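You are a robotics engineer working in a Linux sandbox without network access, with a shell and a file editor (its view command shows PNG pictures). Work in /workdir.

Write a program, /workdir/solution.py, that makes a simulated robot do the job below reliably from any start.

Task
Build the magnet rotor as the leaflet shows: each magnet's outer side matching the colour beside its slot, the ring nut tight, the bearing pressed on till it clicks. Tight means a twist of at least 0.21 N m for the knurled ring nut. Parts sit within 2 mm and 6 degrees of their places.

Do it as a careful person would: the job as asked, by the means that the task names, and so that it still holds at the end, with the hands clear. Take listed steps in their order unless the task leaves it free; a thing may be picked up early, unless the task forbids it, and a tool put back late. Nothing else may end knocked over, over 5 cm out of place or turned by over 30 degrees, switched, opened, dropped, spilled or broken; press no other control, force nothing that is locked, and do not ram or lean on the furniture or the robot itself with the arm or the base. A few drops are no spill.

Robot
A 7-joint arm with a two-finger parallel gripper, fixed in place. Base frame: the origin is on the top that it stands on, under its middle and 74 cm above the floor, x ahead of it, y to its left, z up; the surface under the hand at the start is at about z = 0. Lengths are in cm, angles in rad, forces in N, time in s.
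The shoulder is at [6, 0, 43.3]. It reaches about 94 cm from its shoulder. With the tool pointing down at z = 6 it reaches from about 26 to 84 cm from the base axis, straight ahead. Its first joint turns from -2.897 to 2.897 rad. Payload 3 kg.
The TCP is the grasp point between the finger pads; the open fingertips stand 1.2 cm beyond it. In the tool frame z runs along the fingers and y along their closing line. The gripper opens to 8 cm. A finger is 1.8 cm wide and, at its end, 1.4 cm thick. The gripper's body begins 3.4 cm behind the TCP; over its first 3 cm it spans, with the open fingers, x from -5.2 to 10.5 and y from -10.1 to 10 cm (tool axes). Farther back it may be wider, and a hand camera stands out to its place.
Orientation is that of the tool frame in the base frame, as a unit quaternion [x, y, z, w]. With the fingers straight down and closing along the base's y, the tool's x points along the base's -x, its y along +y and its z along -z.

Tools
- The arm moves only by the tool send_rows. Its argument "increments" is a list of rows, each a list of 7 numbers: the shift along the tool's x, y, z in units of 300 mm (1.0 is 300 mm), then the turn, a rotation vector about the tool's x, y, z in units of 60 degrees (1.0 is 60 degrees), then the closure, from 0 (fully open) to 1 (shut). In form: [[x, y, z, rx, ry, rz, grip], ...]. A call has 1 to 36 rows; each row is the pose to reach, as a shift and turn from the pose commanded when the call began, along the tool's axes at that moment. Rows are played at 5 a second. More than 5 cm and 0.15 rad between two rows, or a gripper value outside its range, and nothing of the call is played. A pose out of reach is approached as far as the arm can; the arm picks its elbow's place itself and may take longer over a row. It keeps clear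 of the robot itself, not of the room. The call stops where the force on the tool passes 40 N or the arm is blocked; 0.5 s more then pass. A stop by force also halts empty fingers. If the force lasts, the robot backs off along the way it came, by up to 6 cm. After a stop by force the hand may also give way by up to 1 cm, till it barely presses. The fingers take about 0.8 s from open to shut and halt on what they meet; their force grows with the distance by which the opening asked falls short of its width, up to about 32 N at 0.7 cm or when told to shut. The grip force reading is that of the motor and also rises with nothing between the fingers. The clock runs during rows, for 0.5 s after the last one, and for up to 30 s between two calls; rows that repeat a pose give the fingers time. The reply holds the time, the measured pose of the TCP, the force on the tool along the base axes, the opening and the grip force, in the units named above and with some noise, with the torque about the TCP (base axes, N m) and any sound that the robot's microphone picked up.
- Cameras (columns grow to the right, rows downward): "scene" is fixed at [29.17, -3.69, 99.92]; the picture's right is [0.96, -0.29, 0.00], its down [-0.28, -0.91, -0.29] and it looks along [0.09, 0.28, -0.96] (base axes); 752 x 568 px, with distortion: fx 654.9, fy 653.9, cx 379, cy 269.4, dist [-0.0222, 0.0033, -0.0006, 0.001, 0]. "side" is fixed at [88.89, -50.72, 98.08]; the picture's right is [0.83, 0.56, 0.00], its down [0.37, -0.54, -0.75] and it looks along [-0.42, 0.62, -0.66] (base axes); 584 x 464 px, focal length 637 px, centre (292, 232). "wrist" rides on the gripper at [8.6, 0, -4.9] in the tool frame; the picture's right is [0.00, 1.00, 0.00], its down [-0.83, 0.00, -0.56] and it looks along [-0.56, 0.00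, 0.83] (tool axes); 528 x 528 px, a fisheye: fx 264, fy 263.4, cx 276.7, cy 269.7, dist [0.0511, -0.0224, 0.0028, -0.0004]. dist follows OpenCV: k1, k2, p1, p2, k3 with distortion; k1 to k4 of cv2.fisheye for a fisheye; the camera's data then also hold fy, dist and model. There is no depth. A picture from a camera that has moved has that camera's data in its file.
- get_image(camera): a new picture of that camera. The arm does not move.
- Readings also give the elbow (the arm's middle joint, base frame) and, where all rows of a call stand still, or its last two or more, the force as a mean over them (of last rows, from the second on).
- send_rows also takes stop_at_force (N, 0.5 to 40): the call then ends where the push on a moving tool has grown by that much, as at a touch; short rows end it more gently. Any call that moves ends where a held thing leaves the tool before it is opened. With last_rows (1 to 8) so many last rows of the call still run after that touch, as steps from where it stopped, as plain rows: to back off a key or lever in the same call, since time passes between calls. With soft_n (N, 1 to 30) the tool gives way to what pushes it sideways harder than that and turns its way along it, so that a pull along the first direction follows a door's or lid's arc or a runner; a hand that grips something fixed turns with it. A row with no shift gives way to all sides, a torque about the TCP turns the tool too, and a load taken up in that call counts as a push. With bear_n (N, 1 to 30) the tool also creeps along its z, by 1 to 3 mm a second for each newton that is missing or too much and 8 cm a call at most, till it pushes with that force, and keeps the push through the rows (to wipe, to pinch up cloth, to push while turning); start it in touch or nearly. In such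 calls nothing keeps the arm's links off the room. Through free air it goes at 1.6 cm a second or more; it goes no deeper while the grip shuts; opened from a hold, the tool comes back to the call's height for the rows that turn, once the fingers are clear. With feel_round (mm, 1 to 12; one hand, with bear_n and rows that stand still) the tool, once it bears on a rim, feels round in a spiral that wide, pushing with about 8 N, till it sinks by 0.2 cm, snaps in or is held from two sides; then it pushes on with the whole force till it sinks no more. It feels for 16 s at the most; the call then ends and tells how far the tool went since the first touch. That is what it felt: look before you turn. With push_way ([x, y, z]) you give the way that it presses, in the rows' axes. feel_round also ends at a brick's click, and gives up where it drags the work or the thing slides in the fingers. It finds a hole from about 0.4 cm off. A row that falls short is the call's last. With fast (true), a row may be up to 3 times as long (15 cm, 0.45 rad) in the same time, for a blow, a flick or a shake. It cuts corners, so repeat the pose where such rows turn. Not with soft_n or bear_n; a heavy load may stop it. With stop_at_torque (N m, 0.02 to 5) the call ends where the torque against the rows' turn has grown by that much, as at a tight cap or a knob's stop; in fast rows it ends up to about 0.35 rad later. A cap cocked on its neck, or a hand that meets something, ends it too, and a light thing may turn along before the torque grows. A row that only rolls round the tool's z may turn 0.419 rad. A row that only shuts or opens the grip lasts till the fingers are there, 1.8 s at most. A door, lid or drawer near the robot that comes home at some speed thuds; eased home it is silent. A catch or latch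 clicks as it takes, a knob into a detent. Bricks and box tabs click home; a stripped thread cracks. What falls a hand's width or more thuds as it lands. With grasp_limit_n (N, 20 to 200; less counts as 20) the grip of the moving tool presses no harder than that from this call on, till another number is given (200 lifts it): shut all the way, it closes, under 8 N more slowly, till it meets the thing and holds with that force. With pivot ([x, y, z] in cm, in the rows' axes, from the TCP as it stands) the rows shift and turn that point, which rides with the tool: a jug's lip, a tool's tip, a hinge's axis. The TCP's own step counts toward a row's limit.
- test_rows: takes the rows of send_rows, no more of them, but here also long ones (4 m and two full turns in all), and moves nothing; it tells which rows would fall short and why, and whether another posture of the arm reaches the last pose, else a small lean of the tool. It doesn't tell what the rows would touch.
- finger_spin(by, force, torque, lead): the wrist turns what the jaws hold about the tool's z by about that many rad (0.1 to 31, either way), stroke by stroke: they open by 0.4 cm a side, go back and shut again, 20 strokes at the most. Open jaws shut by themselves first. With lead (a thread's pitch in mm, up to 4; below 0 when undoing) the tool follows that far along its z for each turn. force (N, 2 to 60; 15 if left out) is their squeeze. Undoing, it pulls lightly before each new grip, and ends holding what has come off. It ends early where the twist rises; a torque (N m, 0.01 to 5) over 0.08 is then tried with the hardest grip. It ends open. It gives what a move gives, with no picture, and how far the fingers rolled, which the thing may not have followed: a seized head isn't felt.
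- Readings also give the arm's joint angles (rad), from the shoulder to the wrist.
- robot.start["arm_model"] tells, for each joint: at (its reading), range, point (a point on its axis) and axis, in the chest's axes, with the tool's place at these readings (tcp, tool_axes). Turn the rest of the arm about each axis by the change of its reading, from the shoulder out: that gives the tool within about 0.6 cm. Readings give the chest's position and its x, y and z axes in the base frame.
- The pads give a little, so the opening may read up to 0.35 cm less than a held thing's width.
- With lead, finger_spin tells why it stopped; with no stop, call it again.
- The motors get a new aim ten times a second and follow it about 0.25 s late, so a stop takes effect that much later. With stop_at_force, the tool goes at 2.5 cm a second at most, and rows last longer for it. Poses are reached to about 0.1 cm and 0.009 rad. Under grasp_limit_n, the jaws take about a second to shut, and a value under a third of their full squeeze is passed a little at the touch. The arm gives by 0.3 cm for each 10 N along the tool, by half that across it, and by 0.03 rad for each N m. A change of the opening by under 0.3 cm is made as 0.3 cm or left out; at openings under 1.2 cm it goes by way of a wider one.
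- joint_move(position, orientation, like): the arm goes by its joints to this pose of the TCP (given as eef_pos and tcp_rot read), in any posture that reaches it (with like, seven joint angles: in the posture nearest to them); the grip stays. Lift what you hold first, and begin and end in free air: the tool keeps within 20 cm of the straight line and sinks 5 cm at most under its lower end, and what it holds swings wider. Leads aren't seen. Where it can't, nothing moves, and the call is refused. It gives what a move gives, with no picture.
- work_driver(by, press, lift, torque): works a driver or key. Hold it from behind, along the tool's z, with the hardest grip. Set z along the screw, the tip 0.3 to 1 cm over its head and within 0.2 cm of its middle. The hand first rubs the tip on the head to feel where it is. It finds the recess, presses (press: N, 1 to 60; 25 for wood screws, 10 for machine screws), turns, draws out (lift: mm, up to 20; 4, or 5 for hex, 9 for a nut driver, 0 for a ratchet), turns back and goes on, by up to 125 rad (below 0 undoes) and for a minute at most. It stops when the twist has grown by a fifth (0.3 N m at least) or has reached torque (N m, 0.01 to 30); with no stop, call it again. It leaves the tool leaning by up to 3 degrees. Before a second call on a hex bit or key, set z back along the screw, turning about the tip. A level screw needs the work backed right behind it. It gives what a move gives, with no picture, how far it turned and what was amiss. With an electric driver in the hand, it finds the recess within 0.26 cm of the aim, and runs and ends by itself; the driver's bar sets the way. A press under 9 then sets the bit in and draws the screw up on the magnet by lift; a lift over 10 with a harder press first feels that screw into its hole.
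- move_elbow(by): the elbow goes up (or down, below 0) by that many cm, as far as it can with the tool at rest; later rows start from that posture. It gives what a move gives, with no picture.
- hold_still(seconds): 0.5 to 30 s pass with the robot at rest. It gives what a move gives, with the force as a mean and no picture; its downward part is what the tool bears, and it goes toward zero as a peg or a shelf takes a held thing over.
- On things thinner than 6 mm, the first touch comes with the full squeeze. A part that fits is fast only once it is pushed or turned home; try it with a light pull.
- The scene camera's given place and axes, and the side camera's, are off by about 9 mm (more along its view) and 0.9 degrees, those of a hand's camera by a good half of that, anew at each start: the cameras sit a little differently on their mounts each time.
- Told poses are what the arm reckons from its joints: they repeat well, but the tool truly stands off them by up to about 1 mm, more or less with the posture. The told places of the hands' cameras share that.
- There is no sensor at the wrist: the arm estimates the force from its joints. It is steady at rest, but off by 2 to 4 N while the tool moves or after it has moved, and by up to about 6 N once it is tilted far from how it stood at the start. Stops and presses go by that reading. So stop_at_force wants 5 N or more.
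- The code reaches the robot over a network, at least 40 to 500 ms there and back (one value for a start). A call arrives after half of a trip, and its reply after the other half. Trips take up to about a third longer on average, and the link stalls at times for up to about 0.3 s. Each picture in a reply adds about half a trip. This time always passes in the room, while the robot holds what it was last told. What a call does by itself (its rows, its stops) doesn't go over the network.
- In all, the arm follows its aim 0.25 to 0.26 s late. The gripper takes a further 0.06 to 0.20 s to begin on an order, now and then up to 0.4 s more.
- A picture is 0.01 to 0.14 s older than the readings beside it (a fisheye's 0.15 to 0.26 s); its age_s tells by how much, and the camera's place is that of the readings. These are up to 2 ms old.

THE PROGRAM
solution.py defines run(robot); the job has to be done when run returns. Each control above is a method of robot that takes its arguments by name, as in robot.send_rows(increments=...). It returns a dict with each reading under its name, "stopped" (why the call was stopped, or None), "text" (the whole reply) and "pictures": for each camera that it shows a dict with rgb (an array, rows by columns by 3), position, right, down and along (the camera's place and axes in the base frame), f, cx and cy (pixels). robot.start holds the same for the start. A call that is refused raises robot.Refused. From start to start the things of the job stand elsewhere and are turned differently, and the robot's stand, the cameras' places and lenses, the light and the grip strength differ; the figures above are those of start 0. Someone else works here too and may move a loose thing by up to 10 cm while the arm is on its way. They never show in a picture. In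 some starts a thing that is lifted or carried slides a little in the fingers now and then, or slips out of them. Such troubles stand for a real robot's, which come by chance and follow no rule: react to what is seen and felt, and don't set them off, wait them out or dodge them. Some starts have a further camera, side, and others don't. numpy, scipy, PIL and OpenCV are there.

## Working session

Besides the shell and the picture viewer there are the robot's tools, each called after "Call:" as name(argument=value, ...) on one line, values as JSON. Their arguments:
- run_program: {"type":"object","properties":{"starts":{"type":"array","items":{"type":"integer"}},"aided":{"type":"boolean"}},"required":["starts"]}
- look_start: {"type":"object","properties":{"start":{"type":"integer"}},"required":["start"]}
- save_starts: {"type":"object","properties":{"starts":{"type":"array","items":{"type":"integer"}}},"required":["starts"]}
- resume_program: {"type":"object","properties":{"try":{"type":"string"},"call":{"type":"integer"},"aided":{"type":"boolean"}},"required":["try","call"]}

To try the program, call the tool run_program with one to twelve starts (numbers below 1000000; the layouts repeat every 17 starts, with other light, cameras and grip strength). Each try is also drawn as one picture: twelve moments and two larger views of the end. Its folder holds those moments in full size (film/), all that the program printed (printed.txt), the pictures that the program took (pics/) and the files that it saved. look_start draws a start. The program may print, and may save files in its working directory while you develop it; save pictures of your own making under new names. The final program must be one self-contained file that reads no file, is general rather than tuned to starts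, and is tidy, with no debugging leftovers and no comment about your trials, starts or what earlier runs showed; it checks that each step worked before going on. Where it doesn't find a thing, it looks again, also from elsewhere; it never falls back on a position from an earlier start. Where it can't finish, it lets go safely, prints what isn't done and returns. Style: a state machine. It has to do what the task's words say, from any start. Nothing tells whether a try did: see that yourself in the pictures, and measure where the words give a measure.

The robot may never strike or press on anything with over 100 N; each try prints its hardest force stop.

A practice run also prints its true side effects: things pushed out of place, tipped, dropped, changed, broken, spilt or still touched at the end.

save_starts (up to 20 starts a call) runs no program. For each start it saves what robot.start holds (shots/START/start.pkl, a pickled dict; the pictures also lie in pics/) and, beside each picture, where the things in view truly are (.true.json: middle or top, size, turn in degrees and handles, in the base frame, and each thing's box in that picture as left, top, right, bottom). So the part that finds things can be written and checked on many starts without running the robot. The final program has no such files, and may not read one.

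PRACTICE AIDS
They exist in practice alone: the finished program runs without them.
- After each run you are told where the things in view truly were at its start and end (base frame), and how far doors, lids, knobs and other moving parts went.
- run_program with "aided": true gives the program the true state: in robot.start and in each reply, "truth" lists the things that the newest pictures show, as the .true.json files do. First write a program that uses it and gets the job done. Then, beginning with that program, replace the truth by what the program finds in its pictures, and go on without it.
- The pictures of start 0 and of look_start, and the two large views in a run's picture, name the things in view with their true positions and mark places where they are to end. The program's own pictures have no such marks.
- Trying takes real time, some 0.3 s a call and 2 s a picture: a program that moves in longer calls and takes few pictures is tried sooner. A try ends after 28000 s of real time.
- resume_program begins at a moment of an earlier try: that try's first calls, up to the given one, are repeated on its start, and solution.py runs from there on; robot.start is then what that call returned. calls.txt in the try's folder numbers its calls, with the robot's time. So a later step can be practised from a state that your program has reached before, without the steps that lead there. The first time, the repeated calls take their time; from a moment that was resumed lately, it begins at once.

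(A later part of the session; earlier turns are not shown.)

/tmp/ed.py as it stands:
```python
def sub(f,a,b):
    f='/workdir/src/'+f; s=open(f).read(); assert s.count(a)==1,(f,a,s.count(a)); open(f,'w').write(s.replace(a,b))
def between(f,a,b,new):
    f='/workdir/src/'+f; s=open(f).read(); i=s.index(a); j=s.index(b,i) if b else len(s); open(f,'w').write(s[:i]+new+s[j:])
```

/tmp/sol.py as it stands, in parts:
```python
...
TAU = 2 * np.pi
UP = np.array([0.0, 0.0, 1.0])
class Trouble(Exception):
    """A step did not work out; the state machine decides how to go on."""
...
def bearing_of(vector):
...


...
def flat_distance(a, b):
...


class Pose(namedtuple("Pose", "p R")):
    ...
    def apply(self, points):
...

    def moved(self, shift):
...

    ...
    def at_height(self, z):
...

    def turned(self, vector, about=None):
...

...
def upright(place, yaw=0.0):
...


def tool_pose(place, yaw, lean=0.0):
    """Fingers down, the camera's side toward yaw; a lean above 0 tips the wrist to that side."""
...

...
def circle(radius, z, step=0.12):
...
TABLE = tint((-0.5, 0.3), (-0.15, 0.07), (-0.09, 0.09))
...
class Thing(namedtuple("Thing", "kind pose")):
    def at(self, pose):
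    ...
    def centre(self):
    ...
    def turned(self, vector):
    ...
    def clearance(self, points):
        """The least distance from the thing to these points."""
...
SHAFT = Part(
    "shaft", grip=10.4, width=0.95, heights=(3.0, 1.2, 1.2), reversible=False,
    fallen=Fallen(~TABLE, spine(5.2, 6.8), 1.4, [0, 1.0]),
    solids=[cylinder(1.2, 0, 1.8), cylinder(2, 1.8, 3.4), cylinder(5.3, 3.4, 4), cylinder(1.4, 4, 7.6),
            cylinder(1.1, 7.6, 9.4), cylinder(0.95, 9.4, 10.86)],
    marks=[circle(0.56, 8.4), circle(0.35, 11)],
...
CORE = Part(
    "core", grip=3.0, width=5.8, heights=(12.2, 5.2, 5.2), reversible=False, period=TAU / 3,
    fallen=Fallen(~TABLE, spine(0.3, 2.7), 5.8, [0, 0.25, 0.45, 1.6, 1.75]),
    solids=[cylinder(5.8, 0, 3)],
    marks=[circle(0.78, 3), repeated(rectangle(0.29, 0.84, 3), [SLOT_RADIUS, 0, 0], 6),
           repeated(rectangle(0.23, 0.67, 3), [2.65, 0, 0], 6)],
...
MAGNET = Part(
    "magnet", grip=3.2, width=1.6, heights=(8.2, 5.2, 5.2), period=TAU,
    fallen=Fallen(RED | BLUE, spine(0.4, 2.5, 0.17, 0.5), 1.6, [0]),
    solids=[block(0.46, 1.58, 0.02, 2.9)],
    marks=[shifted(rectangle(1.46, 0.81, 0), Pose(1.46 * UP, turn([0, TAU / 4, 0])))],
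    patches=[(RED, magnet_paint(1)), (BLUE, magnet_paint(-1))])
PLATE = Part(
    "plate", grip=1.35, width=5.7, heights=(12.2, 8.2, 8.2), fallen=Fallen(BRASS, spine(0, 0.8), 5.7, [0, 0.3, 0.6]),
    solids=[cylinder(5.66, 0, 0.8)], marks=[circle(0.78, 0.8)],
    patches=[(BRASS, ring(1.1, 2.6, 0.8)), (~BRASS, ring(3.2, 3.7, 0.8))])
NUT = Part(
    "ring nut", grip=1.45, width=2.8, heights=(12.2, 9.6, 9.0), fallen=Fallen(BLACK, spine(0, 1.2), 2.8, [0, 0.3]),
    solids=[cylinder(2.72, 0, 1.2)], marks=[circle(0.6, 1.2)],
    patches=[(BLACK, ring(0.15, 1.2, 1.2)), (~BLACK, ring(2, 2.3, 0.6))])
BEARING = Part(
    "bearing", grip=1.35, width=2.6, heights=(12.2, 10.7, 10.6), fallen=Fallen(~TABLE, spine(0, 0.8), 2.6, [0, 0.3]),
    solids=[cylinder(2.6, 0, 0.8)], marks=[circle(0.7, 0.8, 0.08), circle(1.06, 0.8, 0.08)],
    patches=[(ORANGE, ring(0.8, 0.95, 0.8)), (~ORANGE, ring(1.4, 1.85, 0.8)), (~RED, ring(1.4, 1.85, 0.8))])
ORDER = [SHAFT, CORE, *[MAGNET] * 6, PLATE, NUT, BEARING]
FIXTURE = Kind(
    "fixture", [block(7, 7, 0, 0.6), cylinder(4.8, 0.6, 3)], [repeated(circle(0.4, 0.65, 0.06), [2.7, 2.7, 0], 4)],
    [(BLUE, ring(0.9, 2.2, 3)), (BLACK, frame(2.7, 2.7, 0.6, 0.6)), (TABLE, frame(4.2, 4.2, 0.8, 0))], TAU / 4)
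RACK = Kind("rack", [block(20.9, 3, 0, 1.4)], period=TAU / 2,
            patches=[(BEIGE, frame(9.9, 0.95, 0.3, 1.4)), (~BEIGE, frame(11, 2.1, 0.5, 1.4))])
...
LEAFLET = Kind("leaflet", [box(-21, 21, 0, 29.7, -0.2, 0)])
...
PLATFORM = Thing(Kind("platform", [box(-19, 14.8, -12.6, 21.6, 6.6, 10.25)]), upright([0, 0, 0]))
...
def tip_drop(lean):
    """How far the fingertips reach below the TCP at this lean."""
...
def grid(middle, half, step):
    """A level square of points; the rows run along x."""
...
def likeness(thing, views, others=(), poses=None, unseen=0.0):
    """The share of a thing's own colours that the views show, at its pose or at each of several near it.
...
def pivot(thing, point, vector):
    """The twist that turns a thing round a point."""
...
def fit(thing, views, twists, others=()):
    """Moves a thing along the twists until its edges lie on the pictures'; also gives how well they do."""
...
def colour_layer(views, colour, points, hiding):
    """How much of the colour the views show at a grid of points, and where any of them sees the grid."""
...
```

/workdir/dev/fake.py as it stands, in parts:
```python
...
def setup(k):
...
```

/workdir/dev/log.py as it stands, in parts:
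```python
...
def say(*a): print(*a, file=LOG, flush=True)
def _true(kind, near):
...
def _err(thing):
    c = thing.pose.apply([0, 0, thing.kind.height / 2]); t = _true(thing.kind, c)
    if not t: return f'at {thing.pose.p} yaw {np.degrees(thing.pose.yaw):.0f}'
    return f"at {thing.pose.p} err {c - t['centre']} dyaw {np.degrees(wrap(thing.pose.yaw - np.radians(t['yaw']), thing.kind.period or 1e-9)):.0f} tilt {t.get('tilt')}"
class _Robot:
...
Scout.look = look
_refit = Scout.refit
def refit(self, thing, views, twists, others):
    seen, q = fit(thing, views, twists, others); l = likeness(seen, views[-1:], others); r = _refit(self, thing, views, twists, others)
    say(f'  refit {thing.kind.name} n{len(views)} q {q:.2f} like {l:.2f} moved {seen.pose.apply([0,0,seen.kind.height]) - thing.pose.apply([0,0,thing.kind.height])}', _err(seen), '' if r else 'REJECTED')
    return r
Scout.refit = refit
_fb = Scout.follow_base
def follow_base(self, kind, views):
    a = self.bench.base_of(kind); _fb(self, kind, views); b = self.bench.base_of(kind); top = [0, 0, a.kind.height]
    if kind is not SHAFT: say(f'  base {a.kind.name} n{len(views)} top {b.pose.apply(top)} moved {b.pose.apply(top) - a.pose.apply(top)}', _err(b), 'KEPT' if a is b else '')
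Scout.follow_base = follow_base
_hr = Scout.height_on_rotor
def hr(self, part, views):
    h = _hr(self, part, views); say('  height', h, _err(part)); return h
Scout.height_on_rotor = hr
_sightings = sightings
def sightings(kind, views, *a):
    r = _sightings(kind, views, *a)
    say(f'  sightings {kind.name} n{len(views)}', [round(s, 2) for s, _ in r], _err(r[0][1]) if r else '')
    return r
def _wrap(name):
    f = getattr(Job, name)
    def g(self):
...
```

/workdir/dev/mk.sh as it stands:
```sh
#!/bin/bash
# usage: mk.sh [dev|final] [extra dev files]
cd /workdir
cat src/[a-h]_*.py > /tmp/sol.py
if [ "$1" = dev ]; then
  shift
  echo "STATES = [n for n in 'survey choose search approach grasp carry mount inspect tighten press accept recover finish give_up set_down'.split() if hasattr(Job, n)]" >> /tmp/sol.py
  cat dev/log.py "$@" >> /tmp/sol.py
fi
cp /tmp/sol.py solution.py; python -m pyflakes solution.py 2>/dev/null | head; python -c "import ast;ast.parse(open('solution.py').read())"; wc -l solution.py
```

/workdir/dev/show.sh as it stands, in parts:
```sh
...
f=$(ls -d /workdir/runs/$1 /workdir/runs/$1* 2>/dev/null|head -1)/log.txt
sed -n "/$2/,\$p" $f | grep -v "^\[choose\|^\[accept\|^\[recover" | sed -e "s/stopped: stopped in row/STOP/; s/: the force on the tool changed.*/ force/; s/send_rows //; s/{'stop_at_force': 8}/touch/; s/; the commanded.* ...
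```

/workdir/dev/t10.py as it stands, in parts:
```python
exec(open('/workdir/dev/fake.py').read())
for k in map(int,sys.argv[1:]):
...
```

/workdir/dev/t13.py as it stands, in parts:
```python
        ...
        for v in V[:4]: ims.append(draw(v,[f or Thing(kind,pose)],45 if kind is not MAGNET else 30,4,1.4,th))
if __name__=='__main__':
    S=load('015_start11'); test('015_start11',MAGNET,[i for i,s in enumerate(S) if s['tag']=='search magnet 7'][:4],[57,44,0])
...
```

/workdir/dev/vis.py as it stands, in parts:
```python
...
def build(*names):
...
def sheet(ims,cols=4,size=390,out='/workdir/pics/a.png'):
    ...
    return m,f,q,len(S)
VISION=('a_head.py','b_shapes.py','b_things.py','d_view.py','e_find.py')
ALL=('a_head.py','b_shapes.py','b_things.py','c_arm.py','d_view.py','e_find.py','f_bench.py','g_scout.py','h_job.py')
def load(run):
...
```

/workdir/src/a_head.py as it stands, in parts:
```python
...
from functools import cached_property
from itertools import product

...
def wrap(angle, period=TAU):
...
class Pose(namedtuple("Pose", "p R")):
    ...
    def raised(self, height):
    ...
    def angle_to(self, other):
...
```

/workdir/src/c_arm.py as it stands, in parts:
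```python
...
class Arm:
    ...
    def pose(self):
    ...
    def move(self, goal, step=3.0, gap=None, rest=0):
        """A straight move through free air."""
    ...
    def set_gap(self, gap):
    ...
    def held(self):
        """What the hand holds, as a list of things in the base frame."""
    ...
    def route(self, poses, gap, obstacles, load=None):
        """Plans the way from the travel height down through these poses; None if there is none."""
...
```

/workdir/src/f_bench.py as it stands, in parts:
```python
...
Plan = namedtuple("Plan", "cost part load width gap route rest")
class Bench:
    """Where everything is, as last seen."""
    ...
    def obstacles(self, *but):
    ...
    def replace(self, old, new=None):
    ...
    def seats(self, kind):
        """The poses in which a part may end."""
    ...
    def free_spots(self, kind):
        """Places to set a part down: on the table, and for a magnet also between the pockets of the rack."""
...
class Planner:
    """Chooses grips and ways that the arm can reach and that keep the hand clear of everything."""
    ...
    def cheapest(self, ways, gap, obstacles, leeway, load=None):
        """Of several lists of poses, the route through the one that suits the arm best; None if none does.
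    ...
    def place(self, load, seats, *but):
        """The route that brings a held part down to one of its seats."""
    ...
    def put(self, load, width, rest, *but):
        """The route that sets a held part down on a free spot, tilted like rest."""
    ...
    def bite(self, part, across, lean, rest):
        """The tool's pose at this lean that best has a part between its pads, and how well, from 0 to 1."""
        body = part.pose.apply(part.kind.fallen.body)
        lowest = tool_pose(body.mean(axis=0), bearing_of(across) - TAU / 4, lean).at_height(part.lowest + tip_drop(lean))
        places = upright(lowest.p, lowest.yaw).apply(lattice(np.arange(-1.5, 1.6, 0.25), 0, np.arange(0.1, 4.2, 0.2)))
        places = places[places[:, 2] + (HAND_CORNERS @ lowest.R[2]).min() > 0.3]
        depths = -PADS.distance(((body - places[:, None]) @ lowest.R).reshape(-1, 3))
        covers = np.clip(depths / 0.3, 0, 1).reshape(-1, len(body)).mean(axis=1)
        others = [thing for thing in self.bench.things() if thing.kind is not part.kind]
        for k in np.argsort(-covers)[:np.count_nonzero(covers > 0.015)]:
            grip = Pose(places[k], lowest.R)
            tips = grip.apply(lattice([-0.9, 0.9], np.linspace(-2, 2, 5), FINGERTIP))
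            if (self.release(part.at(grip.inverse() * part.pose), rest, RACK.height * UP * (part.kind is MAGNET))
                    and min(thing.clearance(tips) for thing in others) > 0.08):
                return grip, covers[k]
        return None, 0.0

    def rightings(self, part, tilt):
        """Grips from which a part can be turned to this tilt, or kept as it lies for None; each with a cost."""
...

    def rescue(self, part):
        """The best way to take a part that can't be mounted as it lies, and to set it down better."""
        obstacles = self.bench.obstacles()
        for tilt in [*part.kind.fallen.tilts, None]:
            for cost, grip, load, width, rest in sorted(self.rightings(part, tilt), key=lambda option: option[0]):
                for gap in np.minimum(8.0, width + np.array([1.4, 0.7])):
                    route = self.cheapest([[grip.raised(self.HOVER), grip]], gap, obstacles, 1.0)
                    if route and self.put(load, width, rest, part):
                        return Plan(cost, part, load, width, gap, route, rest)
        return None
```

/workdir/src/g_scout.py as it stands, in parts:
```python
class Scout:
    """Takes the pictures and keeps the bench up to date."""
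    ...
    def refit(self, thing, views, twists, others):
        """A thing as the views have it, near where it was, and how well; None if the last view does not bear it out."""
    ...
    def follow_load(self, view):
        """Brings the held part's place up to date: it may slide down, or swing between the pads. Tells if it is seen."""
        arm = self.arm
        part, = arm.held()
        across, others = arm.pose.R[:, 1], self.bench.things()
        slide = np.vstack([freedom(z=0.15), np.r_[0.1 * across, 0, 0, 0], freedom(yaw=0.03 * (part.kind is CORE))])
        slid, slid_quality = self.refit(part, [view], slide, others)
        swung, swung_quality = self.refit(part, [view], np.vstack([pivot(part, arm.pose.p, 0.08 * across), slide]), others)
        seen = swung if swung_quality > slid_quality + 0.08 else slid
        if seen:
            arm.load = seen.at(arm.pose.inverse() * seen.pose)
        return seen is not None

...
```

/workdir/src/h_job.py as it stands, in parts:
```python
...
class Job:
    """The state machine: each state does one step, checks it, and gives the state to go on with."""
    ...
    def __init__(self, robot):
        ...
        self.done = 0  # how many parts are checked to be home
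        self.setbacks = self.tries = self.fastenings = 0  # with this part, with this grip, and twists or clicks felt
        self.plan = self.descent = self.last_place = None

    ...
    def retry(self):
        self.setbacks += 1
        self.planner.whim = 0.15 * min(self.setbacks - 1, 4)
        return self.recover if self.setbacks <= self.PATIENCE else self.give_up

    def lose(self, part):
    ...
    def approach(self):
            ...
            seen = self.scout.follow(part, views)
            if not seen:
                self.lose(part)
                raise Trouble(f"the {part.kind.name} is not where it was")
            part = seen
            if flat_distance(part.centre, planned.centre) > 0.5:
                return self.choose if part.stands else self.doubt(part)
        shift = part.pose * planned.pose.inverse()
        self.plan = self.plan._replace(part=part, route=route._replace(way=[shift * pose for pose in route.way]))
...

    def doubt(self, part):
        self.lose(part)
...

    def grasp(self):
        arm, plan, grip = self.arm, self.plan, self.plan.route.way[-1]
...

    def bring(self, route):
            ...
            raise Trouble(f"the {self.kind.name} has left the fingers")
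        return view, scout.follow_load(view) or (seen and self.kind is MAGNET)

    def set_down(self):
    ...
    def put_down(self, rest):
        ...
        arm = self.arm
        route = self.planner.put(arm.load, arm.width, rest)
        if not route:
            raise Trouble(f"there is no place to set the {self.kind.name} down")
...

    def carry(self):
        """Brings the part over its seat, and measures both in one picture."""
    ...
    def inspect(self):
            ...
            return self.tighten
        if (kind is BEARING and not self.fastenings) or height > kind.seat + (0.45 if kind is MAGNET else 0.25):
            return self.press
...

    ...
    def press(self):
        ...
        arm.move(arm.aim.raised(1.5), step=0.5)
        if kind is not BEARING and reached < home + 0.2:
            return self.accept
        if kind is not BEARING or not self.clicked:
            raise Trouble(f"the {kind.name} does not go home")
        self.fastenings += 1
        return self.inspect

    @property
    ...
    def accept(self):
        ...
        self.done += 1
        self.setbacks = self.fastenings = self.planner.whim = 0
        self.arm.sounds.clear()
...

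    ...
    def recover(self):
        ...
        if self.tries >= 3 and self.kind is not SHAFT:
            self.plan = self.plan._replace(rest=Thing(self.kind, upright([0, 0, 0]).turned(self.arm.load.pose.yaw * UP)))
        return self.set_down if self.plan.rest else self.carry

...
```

```bash
cd /workdir; cat > /tmp/e3.py <<'E'
exec(open('/tmp/ed.py').read())
f='h_job.py'
sub(f,'''            if not seen:
                self.lose(part)
                raise Trouble(f"the {part.kind.name} is not where it was")
            part = seen
            if flat_distance(part.centre, planned.centre) > 0.5:
                return self.choose if part.stands else self.doubt(part)
''','''            if not seen or flat_distance(seen.centre, planned.centre) > 0.5:
                self.lose(seen or part)
                raise Trouble(f"the {part.kind.name} is not where it was")
            part = seen
''')
between(f,'    def doubt(','    def grasp(','')
sub(f,'''        return view, scout.follow_load(view) or (seen and self.kind is MAGNET)
''','''        return view, seen if self.kind is MAGNET else scout.follow_load(view)  # the core's paint is like a magnet's
''')
sub(f,'''        route = self.planner.put(arm.load, arm.width, rest)
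''','''        route = self.planner.put(arm.load, arm.width, rest) or self.planner.put(arm.load, arm.width, *arm.held())
''')
sub(f,'''        if kind is not BEARING and reached < home + 0.2:
            return self.accept
        if kind is not BEARING or not self.clicked:
            raise Trouble(f"the {kind.name} does not go home")
        self.fastenings += 1
        return self.inspect
''','''        if reached > home + 0.2 or (kind is BEARING and not self.clicked):
            raise Trouble(f"the {kind.name} does not go home")
        return self.accept
''')
sub(f,'''        if (kind is BEARING and not self.fastenings) or height''','''        if kind is BEARING or height''')
sub(f,'''        self.setbacks = self.tries = self.fastenings = 0  # with this part, with this grip, and twists or clicks felt
''','''        self.setbacks = self.tries = 0  # with this part, and to mount it in this grip
        self.tightenings = 0
''')
s=open('src/'+f).read().replace('self.fastenings = self.planner.whim','self.planner.whim').replace('fastenings','tightenings'); open('src/'+f,'w').write(s)
sub(f,'rest=Thing(self.kind, upright([0, 0, 0]).turned(self.arm.load.pose.yaw * UP)))','rest=Thing(self.kind, upright([0, 0, 0])))')
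sub('g_scout.py','''        """Brings the held part's place up to date: it may slide down, or swing between the pads. Tells if it is seen."""''','''        """Tells whether the held part shows, and notes how far it has slid down or swung between the pads."""''')
sub('g_scout.py','''        slid, slid_quality = self.refit(part, [view], slide, others)
        swung, swung_quality = self.refit(part, [view], np.vstack([pivot(part, arm.pose.p, 0.08 * across), slide]), others)
''','''        swing = np.vstack([pivot(part, arm.pose.p, 0.08 * across), slide])
        slid, slid_quality = self.refit(part, [view], slide, others)
        swung, swung_quality = self.refit(part, [view], swing, others)
''')
sub('f_bench.py','''        body = part.pose.apply(part.kind.fallen.body)
        lowest = tool_pose(body.mean(axis=0), bearing_of(across) - TAU / 4, lean).at_height(part.lowest + tip_drop(lean))
        places = upright(lowest.p, lowest.yaw).apply(''','''        body, yaw = part.pose.apply(part.kind.fallen.body), bearing_of(across) - TAU / 4
        lowest = tool_pose(body.mean(axis=0), yaw, lean).at_height(part.lowest + tip_drop(lean))
        places = upright(lowest.p, yaw).apply(''')
E
python /tmp/e3.py; dev/mk.sh final; awk 'length>120{print FILENAME": "FNR}' src/*.py
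grep -h -A12 "^\[press\] bearing" runs/015_*/log.txt | grep "bear_n\|stop_at" | cut -c1-130 | head -24
cat > dev/t14.py <<'E'
exec(open('/workdir/dev/fake.py').read())
def scene(k,kind):
    r,a,b,p=setup(k); n=max(i for i,o in enumerate(ORDER) if o is kind)
    for o in ORDER[:n]:
        if o is MAGNET and len(b.rotor)==2: b.slots=list(range(6))
        c=[t for t in b.loose if t.kind is o]
        if c: b.replace(c[0])
        b.rotor.append(Thing(o,b.seats(o)[0]))
        if o is MAGNET: b.slots.pop(0)
    part=next((t for t in b.loose if t.kind is kind),None)
    if part: b.replace(part)
    F=b.fixed[FIXTURE].pose.p; g=grid(F,30,2.5).reshape(-1,3); ob=b.obstacles()
    b.bare=[s for s in g if np.linalg.norm(ob[:,:2]-s[:2],axis=1).min()>4.5]
    return a,b,p,part
def lying(kind,how,place,yaw,floor=0):
    t=Thing(kind,upright([0,0,0])).turned(how).turned(yaw*UP)
    return t.at(t.pose.moved(np.r_[place[:2],floor]-[*t.centre[:2],t.lowest]))
CASES={'flat':(MAGNET,[0,TAU/4,0]),'flatrack':(MAGNET,[0,TAU/4,0]),'edge':(MAGNET,[TAU/4,0,0]),'core':(CORE,[np.pi,0,0]),'corerim':(CORE,[TAU/4,0,0]),'shaft':(SHAFT,[1.87,0,0]),'shaft59':(SHAFT,[1.03,0,0]),'nut':(NUT,[TAU/4,0,0]),'plate':(PLATE,[0.25,0,0])}
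if __name__=='__main__':
  rng=np.random.default_rng(1)
  for name in sys.argv[1].split(','):
    kind,how=CASES[name]
    for k in map(int,sys.argv[2:]):
        a,b,p,part=scene(k,kind)
        if part is None: continue
        while True:
            R=b.fixed[RACK].pose
            t=lying(kind,how,R.apply([rng.uniform(-8,8),rng.uniform(-.5,.5),0]),rng.uniform(0,TAU),1.4) if name=='flatrack' else lying(kind,how,part.pose.p+rng.uniform(-7,7,3),rng.uniform(0,TAU))
            if name=='flatrack' or t.clearance(b.obstacles())>0.2: break
        b.loose.append(t); t0=time.time(); pl=p.rescue(t); dt=time.time()-t0
        if not pl: print(name,k,'NONE',t.centre,f'{dt:.1f}s'); continue
        g=pl.route.way[-1]; rt=p.put(pl.load,pl.width,pl.rest,t); e=rt.way[-1]; ln=lambda q:np.arcsin(np.clip(-q.R[2,0],-1,1))
        print(name,k,f'r {np.linalg.norm(t.centre):.0f} cost {pl.cost:.2f} w {pl.width} gap {pl.gap:.1f} lean {ln(g):.2f}->{ln(e):.2f} z {g.p[2]:.2f}->{e.p[2]:.2f} tilt {np.arccos(pl.rest.pose.R[2,2].clip(-1,1)):.2f} floor {pl.load.at(e*pl.load.pose).lowest:.1f} rc {pl.route.cost:.1f} {rt.cost:.1f} {dt:.1f}s',flush=True)
E
(timeout 280 python dev/t14.py flat,flatrack 0 2 3 4 5 6 7 8 9 10 > /tmp/a.txt 2>&1 &  timeout 280 python dev/t14.py edge,core,corerim,shaft,shaft59,nut,plate 0 3 5 8 > /tmp/b.txt 2>&1; wait); cat /tmp/a.txt /tmp/b.txt
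```

```text
1838 solution.py
    #378 t720 send_rows {'stop_at_force': 8} p [34.09, -39.94, 12.75] F [0.5, -1.0, 3.0] gap 1.46 stopped: stopped in row 14: the 
    #379 t722 send_rows {'bear_n': 12} p [34.12, -39.91, 12.74] F [-1.6, -1.6, 11.8] gap 1.46
    #380 t724 send_rows {'bear_n': 18} p [34.11, -39.94, 12.72] F [-1.4, -1.2, 17.9] gap 1.46
    #381 t726 send_rows {'bear_n': 24} p [34.07, -39.92, 12.62] F [-1.9, 0.4, 24.1] gap 1.46 heard: snap
    #430 t851 send_rows {'stop_at_force': 8} p [40.07, 34.03, 12.75] F [-1.3, 1.7, 0.9] gap 1.49 stopped: stopped in row 14: the f
    #431 t853 send_rows {'bear_n': 12} p [40.08, 34.03, 12.73] F [-2.8, 0.6, 12.6] gap 1.49
    #432 t856 send_rows {'bear_n': 18} p [40.16, 34.0, 12.76] F [-5.0, 1.5, 19.5] gap 1.49
    #433 t858 send_rows {'bear_n': 24} p [40.08, 34.03, 12.63] F [-3.1, 0.3, 21.9] gap 1.49 heard: snap
    #438 t794 send_rows {'stop_at_force': 8} p [40.0, 33.99, 12.74] F [-1.8, -0.7, 3.1] gap 1.51 stopped: stopped in row 14: the f
    #439 t796 send_rows {'bear_n': 12} p [39.99, 34.01, 12.73] F [-1.4, -1.1, 10.9] gap 1.51
    #440 t798 send_rows {'bear_n': 18} p [40.04, 34.01, 12.64] F [-2.7, -2.4, 19.3] gap 1.51 heard: snap
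    #391 t816 send_rows {'stop_at_force': 8} p [50.04, 24.06, 12.77] F [-0.3, -2.0, 1.9] gap 1.41 stopped: stopped in row 14: the 
    #392 t818 send_rows {'bear_n': 12} p [50.05, 24.05, 12.75] F [-2.3, -2.7, 11.8] gap 1.41
    #393 t821 send_rows {'bear_n': 18} p [50.05, 24.04, 12.63] F [-0.5, -4.3, 15.6] gap 1.41 heard: snap
    #434 t999 send_rows {'stop_at_force': 8} p [40.1, 34.08, 12.78] F [-1.4, 0.1, -0.2] gap 1.41 stopped: stopped in row 14: the f
    #435 t1002 send_rows {'bear_n': 12} p [40.1, 34.07, 12.76] F [-2.8, 1.4, 12.2] gap 1.41
    #436 t1004 send_rows {'bear_n': 18} p [40.08, 34.1, 12.75] F [-1.4, 1.3, 18.6] gap 1.41
    #437 t1007 send_rows {'bear_n': 24} p [40.07, 34.1, 12.64] F [-0.7, -0.1, 23.9] gap 1.41 heard: snap
flat 0 r 78 cost 1.62 w 1.6 gap 3.0 lean 0.49->-1.08 z 1.58->3.35 tilt 3.14 floor 1.4 rc 0.6 0.8 0.7s
flat 2 r 76 cost 1.62 w 1.6 gap 3.0 lean 0.49->-1.08 z 1.58->3.33 tilt 0.00 floor 1.4 rc 0.2 0.8 2.1s
flat 3 r 83 cost 1.62 w 1.6 gap 2.3 lean 0.45->-1.12 z 1.57->3.58 tilt 0.00 floor 1.4 rc 1.2 0.6 1.4s
flat 4 r 80 cost 0.23 w 3.0 gap 4.4 lean -0.01->-0.01 z 1.31->1.31 tilt 1.57 floor -0.0 rc 1.4 0.0 1.4s
flat 5 r 82 cost 1.62 w 1.6 gap 3.0 lean 0.45->-1.12 z 1.57->3.58 tilt 0.00 floor 1.4 rc 1.3 0.6 1.8s
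flat 6 r 76 cost 0.23 w 3.0 gap 4.4 lean -0.01->-0.01 z 1.31->1.31 tilt 1.57 floor -0.0 rc 0.2 0.0 1.3s
flat 7 r 69 cost 0.23 w 3.0 gap 4.4 lean -0.01->-0.01 z 1.31->1.31 tilt 1.57 floor 0.0 rc 0.5 0.0 0.8s
flat 8 r 68 cost 1.62 w 1.6 gap 3.0 lean 0.49->-1.08 z 1.58->3.33 tilt 0.00 floor 1.4 rc 1.5 0.8 1.3s
flat 9 r 81 cost 1.62 w 1.6 gap 3.0 lean 0.49->-1.08 z 1.58->3.35 tilt 3.14 floor 1.4 rc 0.2 0.9 2.0s
flat 10 r 82 cost 1.62 w 1.6 gap 2.3 lean 0.45->-1.12 z 1.57->3.60 tilt 3.14 floor 1.4 rc 1.3 0.6 1.7s
flatrack 0 r 63 cost 1.60 w 1.6 gap 3.0 lean -0.89->0.68 z 2.96->3.83 tilt 0.00 floor 1.4 rc 1.5 0.5 1.4s
flatrack 2 r 74 cost 1.60 w 1.6 gap 3.0 lean -0.89->0.68 z 2.96->3.85 tilt 3.14 floor 1.4 rc 1.2 0.5 1.3s
flatrack 3 r 71 cost 1.60 w 1.6 gap 3.0 lean -0.89->0.68 z 2.96->3.85 tilt 3.14 floor 1.4 rc 1.1 0.5 1.1s
flatrack 4 r 76 cost 1.60 w 1.6 gap 3.0 lean -0.89->0.68 z 2.96->3.83 tilt 0.00 floor 1.4 rc 1.4 0.5 1.6s
flatrack 5 r 67 cost 1.60 w 1.6 gap 2.3 lean -0.89->0.68 z 2.96->3.83 tilt 0.00 floor 1.4 rc 1.3 0.5 1.5s
flatrack 6 r 74 cost 1.60 w 1.6 gap 3.0 lean -0.89->0.68 z 2.96->3.83 tilt 0.00 floor 1.4 rc 1.3 0.5 1.1s
flatrack 7 r 55 cost 1.60 w 1.6 gap 3.0 lean -0.89->0.68 z 2.96->3.83 tilt 0.00 floor 1.4 rc 1.4 0.5 1.6s
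flatrack 8 r 73 cost 1.60 w 1.6 gap 3.0 lean -0.89->0.68 z 2.96->3.83 tilt 0.00 floor 1.4 rc 1.5 0.5 1.5s
flatrack 9 r 76 cost 1.60 w 1.6 gap 3.0 lean -0.89->0.68 z 2.96->3.83 tilt 0.00 floor 1.4 rc 2.4 0.5 1.6s
flatrack 10 r 64 cost 1.60 w 1.6 gap 3.0 lean -0.89->0.68 z 2.96->3.83 tilt 0.00 floor 1.4 rc 1.2 0.5 1.5s
edge 0 r 78 cost 0.95 w 0.5 gap 1.9 lean 0.49->-1.08 z 1.58->3.08 tilt 0.00 floor 1.4 rc 0.2 1.1 0.7s
edge 3 r 83 cost 1.03 w 0.5 gap 1.9 lean 0.42->-1.15 z 1.56->3.58 tilt 0.00 floor 1.4 rc 0.4 0.6 3.2s
edge 5 r 73 cost 0.95 w 0.5 gap 1.9 lean 0.49->-1.08 z 1.58->3.10 tilt 3.14 floor 1.4 rc 0.1 1.1 1.1s
edge 8 r 79 cost 0.95 w 0.5 gap 1.2 lean 0.49->-1.08 z 1.58->3.10 tilt 3.14 floor 1.4 rc 1.0 1.0 0.5s
core 0 r 44 cost 0.72 w 5.8 gap 7.2 lean 0.54->-1.01 z 1.99->2.95 tilt 1.60 floor 0.0 rc 0.7 0.0 0.7s
core 3 r 63 cost 0.73 w 5.8 gap 7.2 lean -0.94->0.61 z 2.14->3.21 tilt 1.60 floor 0.0 rc 1.1 0.1 2.0s
core 5 r 35 cost 0.72 w 5.8 gap 7.2 lean 0.54->-1.01 z 1.99->2.95 tilt 1.60 floor 0.0 rc 0.5 0.0 0.7s
core 8 r 36 cost 0.72 w 5.8 gap 7.2 lean 0.54->-1.01 z 1.99->2.96 tilt 1.60 floor 0.0 rc 0.6 0.0 0.7s
corerim 0 r 40 cost 0.76 w 5.8 gap 7.2 lean -1.05->0.52 z 2.88->2.00 tilt 0.00 floor 0.0 rc 0.5 0.1 1.5s
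corerim 3 r 55 cost 0.76 w 5.8 gap 7.2 lean -1.05->0.52 z 2.88->2.00 tilt 0.00 floor 0.0 rc 1.3 0.0 1.1s
corerim 5 r 48 cost 0.76 w 5.8 gap 7.2 lean -1.05->0.52 z 2.88->2.00 tilt 0.00 floor -0.0 rc 0.2 0.1 1.0s
corerim 8 r 40 cost 0.18 w 5.8 gap 6.5 lean 0.18->0.18 z 3.24->3.24 tilt 1.57 floor 0.0 rc 1.3 0.0 1.4s
shaft 0 r 39 cost 0.22 w 1.4 gap 2.8 lean 0.44->-0.43 z 1.97->3.76 tilt 1.00 floor -0.0 rc 1.3 0.0 0.2s
shaft 3 r 37 cost 1.66 w 1.4 gap 2.8 lean -1.13->0.74 z 3.23->5.62 tilt 0.00 floor -0.0 rc 1.2 0.1 1.0s
shaft 5 r 43 cost 0.22 w 1.4 gap 2.8 lean -0.43->0.44 z 1.97->3.76 tilt 1.00 floor -0.0 rc 0.7 0.0 1.0s
shaft 8 r 48 cost 0.22 w 1.4 gap 2.8 lean 0.44->-0.43 z 1.97->3.76 tilt 1.00 floor -0.0 rc 1.0 0.0 1.5s
shaft59 0 r 35 cost 0.31 w 1.4 gap 2.8 lean 0.32->-0.71 z 3.72->6.06 tilt 0.00 floor -0.0 rc 1.5 0.0 0.4s
shaft59 3 r 40 cost 0.31 w 1.4 gap 2.8 lean 0.32->-0.71 z 3.72->6.06 tilt 0.00 floor -0.0 rc 1.1 0.0 0.2s
shaft59 5 r 52 cost 0.31 w 1.4 gap 2.8 lean 0.32->-0.71 z 3.72->6.06 tilt 0.00 floor -0.0 rc 1.1 0.0 0.2s
shaft59 8 r 50 cost 0.31 w 1.4 gap 2.8 lean 0.32->-0.72 z 3.72->6.06 tilt 0.00 floor 0.0 rc 1.1 0.0 0.2s
nut 0 r 66 cost 0.44 w 2.8 gap 4.2 lean 0.50->-0.77 z 1.78->1.58 tilt 0.30 floor 0.0 rc 0.5 0.0 0.5s
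nut 3 r 75 cost 0.44 w 2.8 gap 4.2 lean 0.50->-0.77 z 1.78->1.58 tilt 2.84 floor 0.0 rc 0.4 0.0 0.6s
nut 5 r 60 cost 0.72 w 2.8 gap 3.5 lean 0.56->-0.71 z 2.39->1.76 tilt 0.30 floor -0.0 rc 1.0 0.0 0.5s
nut 8 r 65 cost 0.57 w 2.8 gap 3.5 lean 0.37->-0.90 z 1.95->1.86 tilt 0.30 floor -0.0 rc 1.1 0.0 0.4s
plate 0 r 34 cost 0.31 w 5.7 gap 7.1 lean 0.17->0.42 z 2.23->1.64 tilt 0.00 floor -0.0 rc 1.1 0.1 1.6s
plate 3 r 36 cost 0.15 w 5.7 gap 7.1 lean 0.09->-0.16 z 1.98->1.39 tilt 0.00 floor -0.0 rc 0.5 0.0 0.3s
plate 5 r 57 cost 0.15 w 5.7 gap 7.1 lean 0.25->0.00 z 1.89->1.30 tilt 0.00 floor -0.0 rc 0.6 0.0 0.3s
plate 8 r 41 cost 0.15 w 5.7 gap 7.1 lean 0.09->-0.16 z 1.98->1.39 tilt 0.00 floor -0.0 rc 0.4 0.0 0.3s
```

```bash
cd /workdir; cat > /tmp/e4.py <<'E'
exec(open('/tmp/ed.py').read())
between('f_bench.py','    def rescue(',None,'''    def rescues(self, part, tilt):
        """The plans that set a part down at this tilt, the easiest grips first."""
        obstacles = self.bench.obstacles()
        for cost, grip, load, width, rest in sorted(self.rightings(part, tilt), key=lambda option: option[0]):
            for gap in np.minimum(8.0, width + np.array([1.4, 0.7])):
                route = self.cheapest([[grip.raised(self.HOVER), grip]], gap, obstacles, 1.0)
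                if route:
                    onward = self.put(load, width, rest, part)
                    if onward:
                        yield Plan(cost + route.cost + 0.5 * onward.cost, part, load, width, gap, route, rest)
                    break

    def rescue(self, part):
        """The best way to take a part that can't be mounted as it lies, and to set it down better; or None."""
        for tilt in [*part.kind.fallen.tilts, None]:
            plans = list(islice(self.rescues(part, tilt), 5))
            if plans:
                return min(plans, key=lambda plan: plan.cost)
        return None
''')
sub('a_head.py','from itertools import product','from itertools import islice, product')
s=open('dev/log.py').read()
i=s.index('_refit = Scout.refit'); j=s.index('_fb = Scout.follow_base')
s=s[:i]+'''_refit = Scout.refit
def refit(self, thing, views, twists, others):
    r = _refit(self, thing, views, twists, others); seen, q = r if r[0] else fit(thing, views, twists, others)
    l = likeness(seen, views[-1:], others, unseen=1.0 - thing.stands)
    say(f'  refit {thing.kind.name} n{len(views)} q {q:.2f} like {l:.2f} moved {seen.centre - thing.centre} turned {np.linalg.norm(seen.pose.angle_to(thing.pose)):.2f}', _err(seen), '' if r[0] else 'REJECTED')
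    return r
Scout.refit = refit
_stray, _fallen, _sil = stray_places, fallen_part, silhouette_pose
def stray_places(part, views, middle, half, things):
    r = _stray(part, views, middle, half, things); t = _true(part, np.array(middle))
    say(f'  stray n{len(views)} half {half}', *r, 'true', t and (t['centre'], t.get('tilt'))); return r
def silhouette_pose(*a):
    r = _sil(*a); say(f'  silhouette {r[1]:.2f}'); return r
def fallen_part(part, views, place, things):
    r = _fallen(part, views, place, things)
    say('  fallen', r and (f'centre {r.centre} up {r.pose.R[2]} low {r.lowest:.2f} ' + _err(r))); return r
_rescue = Planner.rescue
def rescue(self, part):
    t0 = time.process_time(); p = _rescue(self, part)
    say('  rescue', p and f'cost {p.cost:.2f} w {p.width} gap {p.gap:.1f} lean {np.arcsin(-p.route.way[-1].R[2, 0]):.2f} at {p.route.way[-1].p} tilt {np.arccos(p.rest.pose.R[2, 2].clip(-1, 1)):.2f}', f'{time.process_time() - t0:.0f}s'); return p
Planner.rescue = rescue
'''+s[j:]
s=s.replace("if kind is not SHAFT: say(f'  base","if True: say(f'  base")
s=s.replace("dyaw {np.degrees(wrap(thing.pose.yaw - np.radians(t['yaw']), thing.kind.period or 1e-9)):.0f} tilt {t.get('tilt')}","dyaw {np.degrees(wrap(thing.pose.yaw - np.radians(t['yaw']), thing.kind.period or 1e-9)):.0f} tilt {t.get('tilt')}/{np.degrees(np.arccos(thing.pose.R[2, 2].clip(-1, 1))):.0f}")
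open('dev/log.py','w').write(s)
E
python /tmp/e4.py
cat > dev/drop.py <<'E'
def prepare(job):
    rng = np.random.default_rng(int(job.arm.robot.start['pictures']['wrist']['rgb'].sum()) % 100000)
    todo = {int(rng.choice([0, 1, 1, -1])), *map(int, rng.choice(np.arange(2, 8), 2, replace=False)), int(rng.choice([8, 9, 9, 10, 10]))}
    print('drops', sorted(todo)); carry = Job.carry
    def dropping(self):
        if self.done not in todo: return carry(self)
        todo.discard(self.done); arm = self.arm
        top = arm.aim.at_height(max(arm.aim.p[2] + rng.uniform(2, 5), rng.uniform(6, 15)) + 1.5 * (self.kind is SHAFT)); arm.move(top)
        side = self.bench.fixed[FIXTURE].pose.p - top.p; side[2] = 0
        goal = top.moved(rng.uniform(0, 3) * side / np.linalg.norm(side) + [rng.uniform(-2, 2), rng.uniform(-2, 2), 0]).turned(rng.uniform(-.5, .5) * top.R[:, 1])
        try: arm.move(goal)
        except Trouble: pass
        arm.set_gap(min(8, arm.width + 1.0)); say('  TEST DROP from', arm.pose.p); raise Trouble('test drop')
    dropping.__name__ = 'carry'; Job.carry = dropping
E
sed -i 's/tilt 0\/\//tilt 0\\\/0\/\//' dev/show.sh; cat dev/show.sh | tail -1 | cut -c1-330
cat > dev/t15.py <<'E'
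exec(open('/workdir/dev/vis.py').read()); build(*ALL); np.set_printoptions(precision=2,suppress=True,linewidth=220)
ims=[]
for run in ('015_start2','015_start5','015_start8','015_start12'):
    S=load(run); V=[s['view'] for s in S if s['tag'].startswith('survey')]; th=[s for s in S if not s['tag'].startswith('survey')][0]['things']
    F=[t for t in th if t.kind is FIXTURE][0]; R=[t for t in th if t.kind is RACK][0]
    r=sightings(RACK,V,F.pose.p,46,[t for t in th if t.kind in (FIXTURE,LEAFLET,PLATFORM.kind)]); print(run,[(round(a,2),b.pose.p-R.pose.p) for a,b in r[:2]])
    points=grid(F.pose.p,30,0.5); L=colour_layer(V,TABLE,points,[PLATFORM])[0]; bare=ndimage.minimum_filter(L>0.4,17,mode='constant')
    b=Bench(); b.fixed={t.kind:t for t in th if not isinstance(t.kind,Part)}; b.loose=[t for t in th if isinstance(t.kind,Part)]; b.bare=points[::5,::5][bare[::5,::5]]
    sp=b.free_spots(CORE); print(len(b.bare),np.array(sp))
    im=np.dstack([L*200,L*200+bare*55,L*200]).astype(np.uint8)
    for s in sp: cv2.circle(im,tuple(((s-F.pose.p)[:2]*2+60).astype(int)),2,(255,0,0),-1)
    ims.append(im)
sheet(ims,4,300)
E
python dev/t15.py; dev/mk.sh dev dev/drop.py
```

```text
sed -n "/$2/,\$p" $f | grep -v "^\[choose\|^\[accept\|^\[recover" | sed -e "s/stopped: stopped in row/STOP/; s/: the force on the tool changed.*/ force/; s/send_rows //; s/{'stop_at_force': 8}/touch/; s/; the commanded.*//; s/ cpu[0-9]*//; s/dyaw -\?0 tilt 0\/0//; s/  */ /g" | awk '/^ shot/{printf "s%s",$2; next} {print}' | cut 
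015_start2 [(0.53, array([-0.07,  0.03,  0.  ])), (0.08, array([-0.08,  2.33,  0.  ]))]
148 [[14.95 53.98  0.  ]
 [47.45  8.98  0.  ]
 [39.95 16.48  0.  ]]
015_start5 [(0.52, array([-0.04,  0.07,  0.  ])), (0.15, array([-8.8 ,  8.87,  0.  ]))]
173 [[ 47.35 -26.67   0.  ]
 [ 37.35 -29.17   0.  ]
 [ 42.35 -16.67   0.  ]]
015_start8 [(0.49, array([-0.05,  0.1 ,  0.  ])), (0.14, array([-8.76,  8.87,  0.  ]))]
182 [[ 40.34 -36.31   0.  ]
 [ 37.84 -26.31   0.  ]
 [ 27.84 -36.31   0.  ]]
015_start12 [(0.54, array([0.01, 0.08, 0.  ])), (0.09, array([2.39, 0.09, 0.  ]))]
144 [[  9.09 -52.38   0.  ]
 [ 16.59 -59.88   0.  ]
 [ 44.09 -34.88   0.  ]]
1953 solution.py
```

View /workdir/pics/a.png

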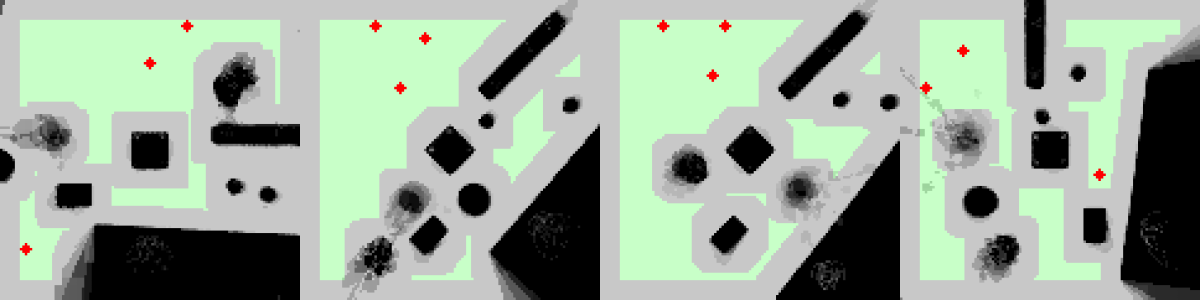

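Call:
run_program(starts=[17,31,32], aided=true)

```text
start 17: the program ran to its end; ended at 967 s after 484 calls; force stops 0; side effects: none; picture: runs/017_start17/film.png
truly, at the start (base frame, cm): rotor shaft middle [25.7, 21.5, 5.5], turned 20.0 degrees; balancing plate middle [20.1, 30.5, 0.4], turned 9.0 degrees; slotted rotor core middle [5.1, 38.9, 1.5], turned -148.0 degrees; rotor magnet middle [55.0, 26.0, 1.9], turned 0.0 degrees; rotor magnet middle [58.2, 26.0, 1.9], turned -180.0 degrees; rotor magnet middle [61.4, 26.0, 1.9], turned -180.0 degrees; rotor magnet middle [64.6, 26.0, 1.9], turned 0.0 degrees; rotor magnet middle [67.8, 26.0, 1.9], turned -180.0 degrees; rotor magnet middle [71.0, 26.0, 1.9], turned 0.0 degrees; knurled ring nut middle [57.0, 36.6, 0.6], turned -40.0 degrees; rotor bearing middle [63.5, 39.0, 0.4], turned -22.0 degrees; leaflet middle [33.7, 59.5, 13.3], turned -8.0 degrees
truly, at the end (base frame, cm): rotor shaft middle [17.0, 15.9, 2.1], turned -144.0 degrees; balancing plate middle [20.1, 30.5, 0.4], turned 9.0 degrees; slotted rotor core middle [5.1, 38.9, 1.5], turned -148.0 degrees; rotor magnet middle [55.0, 26.0, 1.9], turned 0.0 degrees; rotor magnet middle [58.2, 26.0, 1.9], turned -180.0 degrees; rotor magnet middle [61.4, 26.0, 1.9], turned -180.0 degrees; rotor magnet middle [64.6, 26.0, 1.9], turned 0.0 degrees; rotor magnet middle [67.8, 26.0, 1.9], turned -180.0 degrees; rotor magnet middle [71.0, 26.0, 1.9], turned 0.0 degrees; knurled ring nut middle [57.0, 36.6, 0.6], turned -40.0 degrees; rotor bearing middle [63.5, 39.0, 0.4], turned -22.0 degrees; leaflet middle [33.7, 59.5, 13.3], turned -8.0 degrees
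drops [0, 5, 6, 9]
carry: test drop
A view is left out: the arm can't reach its aim
  (0) choose: the hand can't get at the shaft
  (0) choose: the hand can't get at the shaft
A view is left out: the arm can't reach its aim
  (0) choose: the hand can't get at the shaft
A view is left out: the arm can't reach its aim
  (0) choose: the hand can't get at the shaft
A view is left out: the arm can't reach its aim
  (0) choose: the hand can't get at the shaft
A view is left out: the arm can't reach its aim
  (0) choose: the hand can't get at the shaft
A view is left out: the arm can't reach its aim
  (0) choose: the hand can't get at the shaft
A view is left out: the arm can't reach its aim
  (0) choose: the hand can't get at the shaft
A view is left out: the arm can't reach its aim
  (0) choose: the hand can't get at the shaft
A view is left out: the arm can't reach its aim
  (0) choose: the hand can't get at the shaft
A view is left out: the arm can't reach its aim
  (0) choose: the hand can't get at the shaft
A view is left out: the arm can't reach its aim
  (0) choose: the hand can't get at the shaft
A view is left out: the arm can't reach its aim
  (0) choose: the hand can't get at the shaft
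A view is left out: the arm can't reach its aim
  (0) choose: the hand can't get at the shaft
Not done: shaft, core, magnet, magnet, magnet, magnet, magnet, magnet, plate, ring nut, bearing
time 966.6

start 31: the program ran to its end; ended at 1273 s after 744 calls; force stops 0; side effects: none; picture: runs/017_start31/film.png
truly, at the start (base frame, cm): rotor shaft middle [34.0, 39.0, 5.5], turned 118.0 degrees; balancing plate middle [18.1, 23.6, 0.4], turned -55.0 degrees; slotted rotor core middle [48.7, 41.2, 1.5], turned 89.0 degrees; rotor magnet middle [55.0, 31.0, 1.9], turned 0.0 degrees; rotor magnet middle [58.2, 31.0, 1.9], turned -180.0 degrees; rotor magnet middle [61.4, 31.0, 1.9], turned -180.0 degrees; rotor magnet middle [64.6, 31.0, 1.9], turned 0.0 degrees; rotor magnet middle [67.8, 31.0, 1.9], turned -180.0 degrees; rotor magnet middle [71.0, 31.0, 1.9], turned 0.0 degrees; knurled ring nut middle [58.3, 43.2, 0.6], turned 172.0 degrees; rotor bearing middle [72.4, 37.6, 0.4], turned 34.0 degrees
truly, at the end (base frame, cm): rotor shaft middle [40.0, 34.0, 6.7], turned 179.0 degrees; balancing plate middle [40.0, 34.0, 8.6], turned -86.0 degrees; slotted rotor core middle [40.0, 34.0, 6.7], turned 60.0 degrees; rotor magnet middle [39.0, 32.2, 6.7], turned 60.0 degrees; rotor magnet middle [37.9, 34.0, 6.7], turned 180.0 degrees; rotor magnet middle [42.1, 34.0, 6.7], turned 180.0 degrees; rotor magnet middle [41.0, 35.8, 6.7], turned 60.0 degrees; rotor magnet middle [39.0, 35.8, 6.7], turned -60.0 degrees; rotor magnet middle [41.0, 32.2, 6.7], turned -60.0 degrees; knurled ring nut middle [40.0, 34.0, 9.6], turned -103.0 degrees; rotor bearing middle [40.0, 34.0, 11.0], turned 34.0 degrees; leaflet middle [47.7, 62.9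, 13.3], turned -15.0 degrees
drops [1, 2, 4, 9]
  (0) mount: the shaft does not go on
carry: test drop
carry: test drop
carry: test drop
carry: test drop
The rotor is built.
time 1273.2

start 32: the program ran to its end; ended at 1797 s after 1012 calls; force stops 0; side effects: none; picture: runs/017_start32/film.png
truly, at the start (base frame, cm): rotor shaft middle [35.3, 37.8, 6.1], turned -41.0 degrees; balancing plate middle [14.9, 24.6, 0.4], turned -114.0 degrees; slotted rotor core middle [46.8, 29.1, 1.5], turned -82.0 degrees; rotor magnet middle [52.3, 46.7, 1.9], turned 45.0 degrees; rotor magnet middle [54.6, 48.9, 1.9], turned -135.0 degrees; rotor magnet middle [56.9, 51.2, 1.9], turned -135.0 degrees; rotor magnet middle [59.1, 53.5, 1.9], turned 45.0 degrees; rotor magnet middle [61.4, 55.7, 1.9], turned -135.0 degrees; rotor magnet middle [63.6, 58.0, 1.9], turned 45.0 degrees; knurled ring nut middle [34.7, 47.7, 0.6], turned 81.0 degrees; rotor bearing middle [51.3, 54.0, 0.4], turned 179.0 degrees; leaflet middle [27.3, 66.5, 13.3], turned 30.0 degrees
truly, at the end (base frame, cm): rotor shaft middle [39.6, 38.2, 6.7], turned 45.0 degrees; balancing plate middle [39.6, 38.2, 8.6], turned -127.0 degrees; slotted rotor core middle [39.6, 38.2, 6.7], turned -73.0 degrees; rotor magnet middle [41.0, 39.7, 6.7], turned 47.0 degrees; rotor magnet middle [37.5, 38.7, 6.7], turned 167.0 degrees; rotor magnet middle [38.1, 36.7, 6.7], turned 47.0 degrees; rotor magnet middle [41.6, 37.7, 6.7], turned 167.0 degrees; rotor magnet middle [38.9, 40.2, 6.7], turned -73.0 degrees; rotor magnet middle [40.1, 36.2, 6.7], turned -73.0 degrees; knurled ring nut middle [39.6, 38.2, 9.6], turned 68.0 degrees; rotor bearing middle [39.6, 38.2, 11.0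], turned 74.0 degrees; leaflet middle [27.3, 66.5, 13.3], turned 30.0 degrees
drops [1, 2, 4, 9]
carry: test drop
  (1) carry: the arm was stopped: stopped in row 3: the held thing left the tool; the commanded pose is now the measured one
carry: test drop
  (2) grasp: the arm was stopped: stopped in row 4: the held thing left the tool; the commanded pose is now the measured one
carry: test drop
  (7) choose: the hand can't get at the magnet
  (7) choose: the hand can't get at the magnet
  (7) choose: the hand can't get at the magnet
  (7) choose: the hand can't get at the magnet
  (7) choose: the hand can't get at the magnet
  (7) choose: the hand can't get at the magnet
carry: test drop
  (10) approach: the bearing is not where it was
  (10) carry: the arm was stopped: the held thing left the tool; the commanded pose is now the measured one
  (10) carry: the arm was stopped: the held thing left the tool; the commanded pose is now the measured one
The rotor is built.
time 1797.0
```

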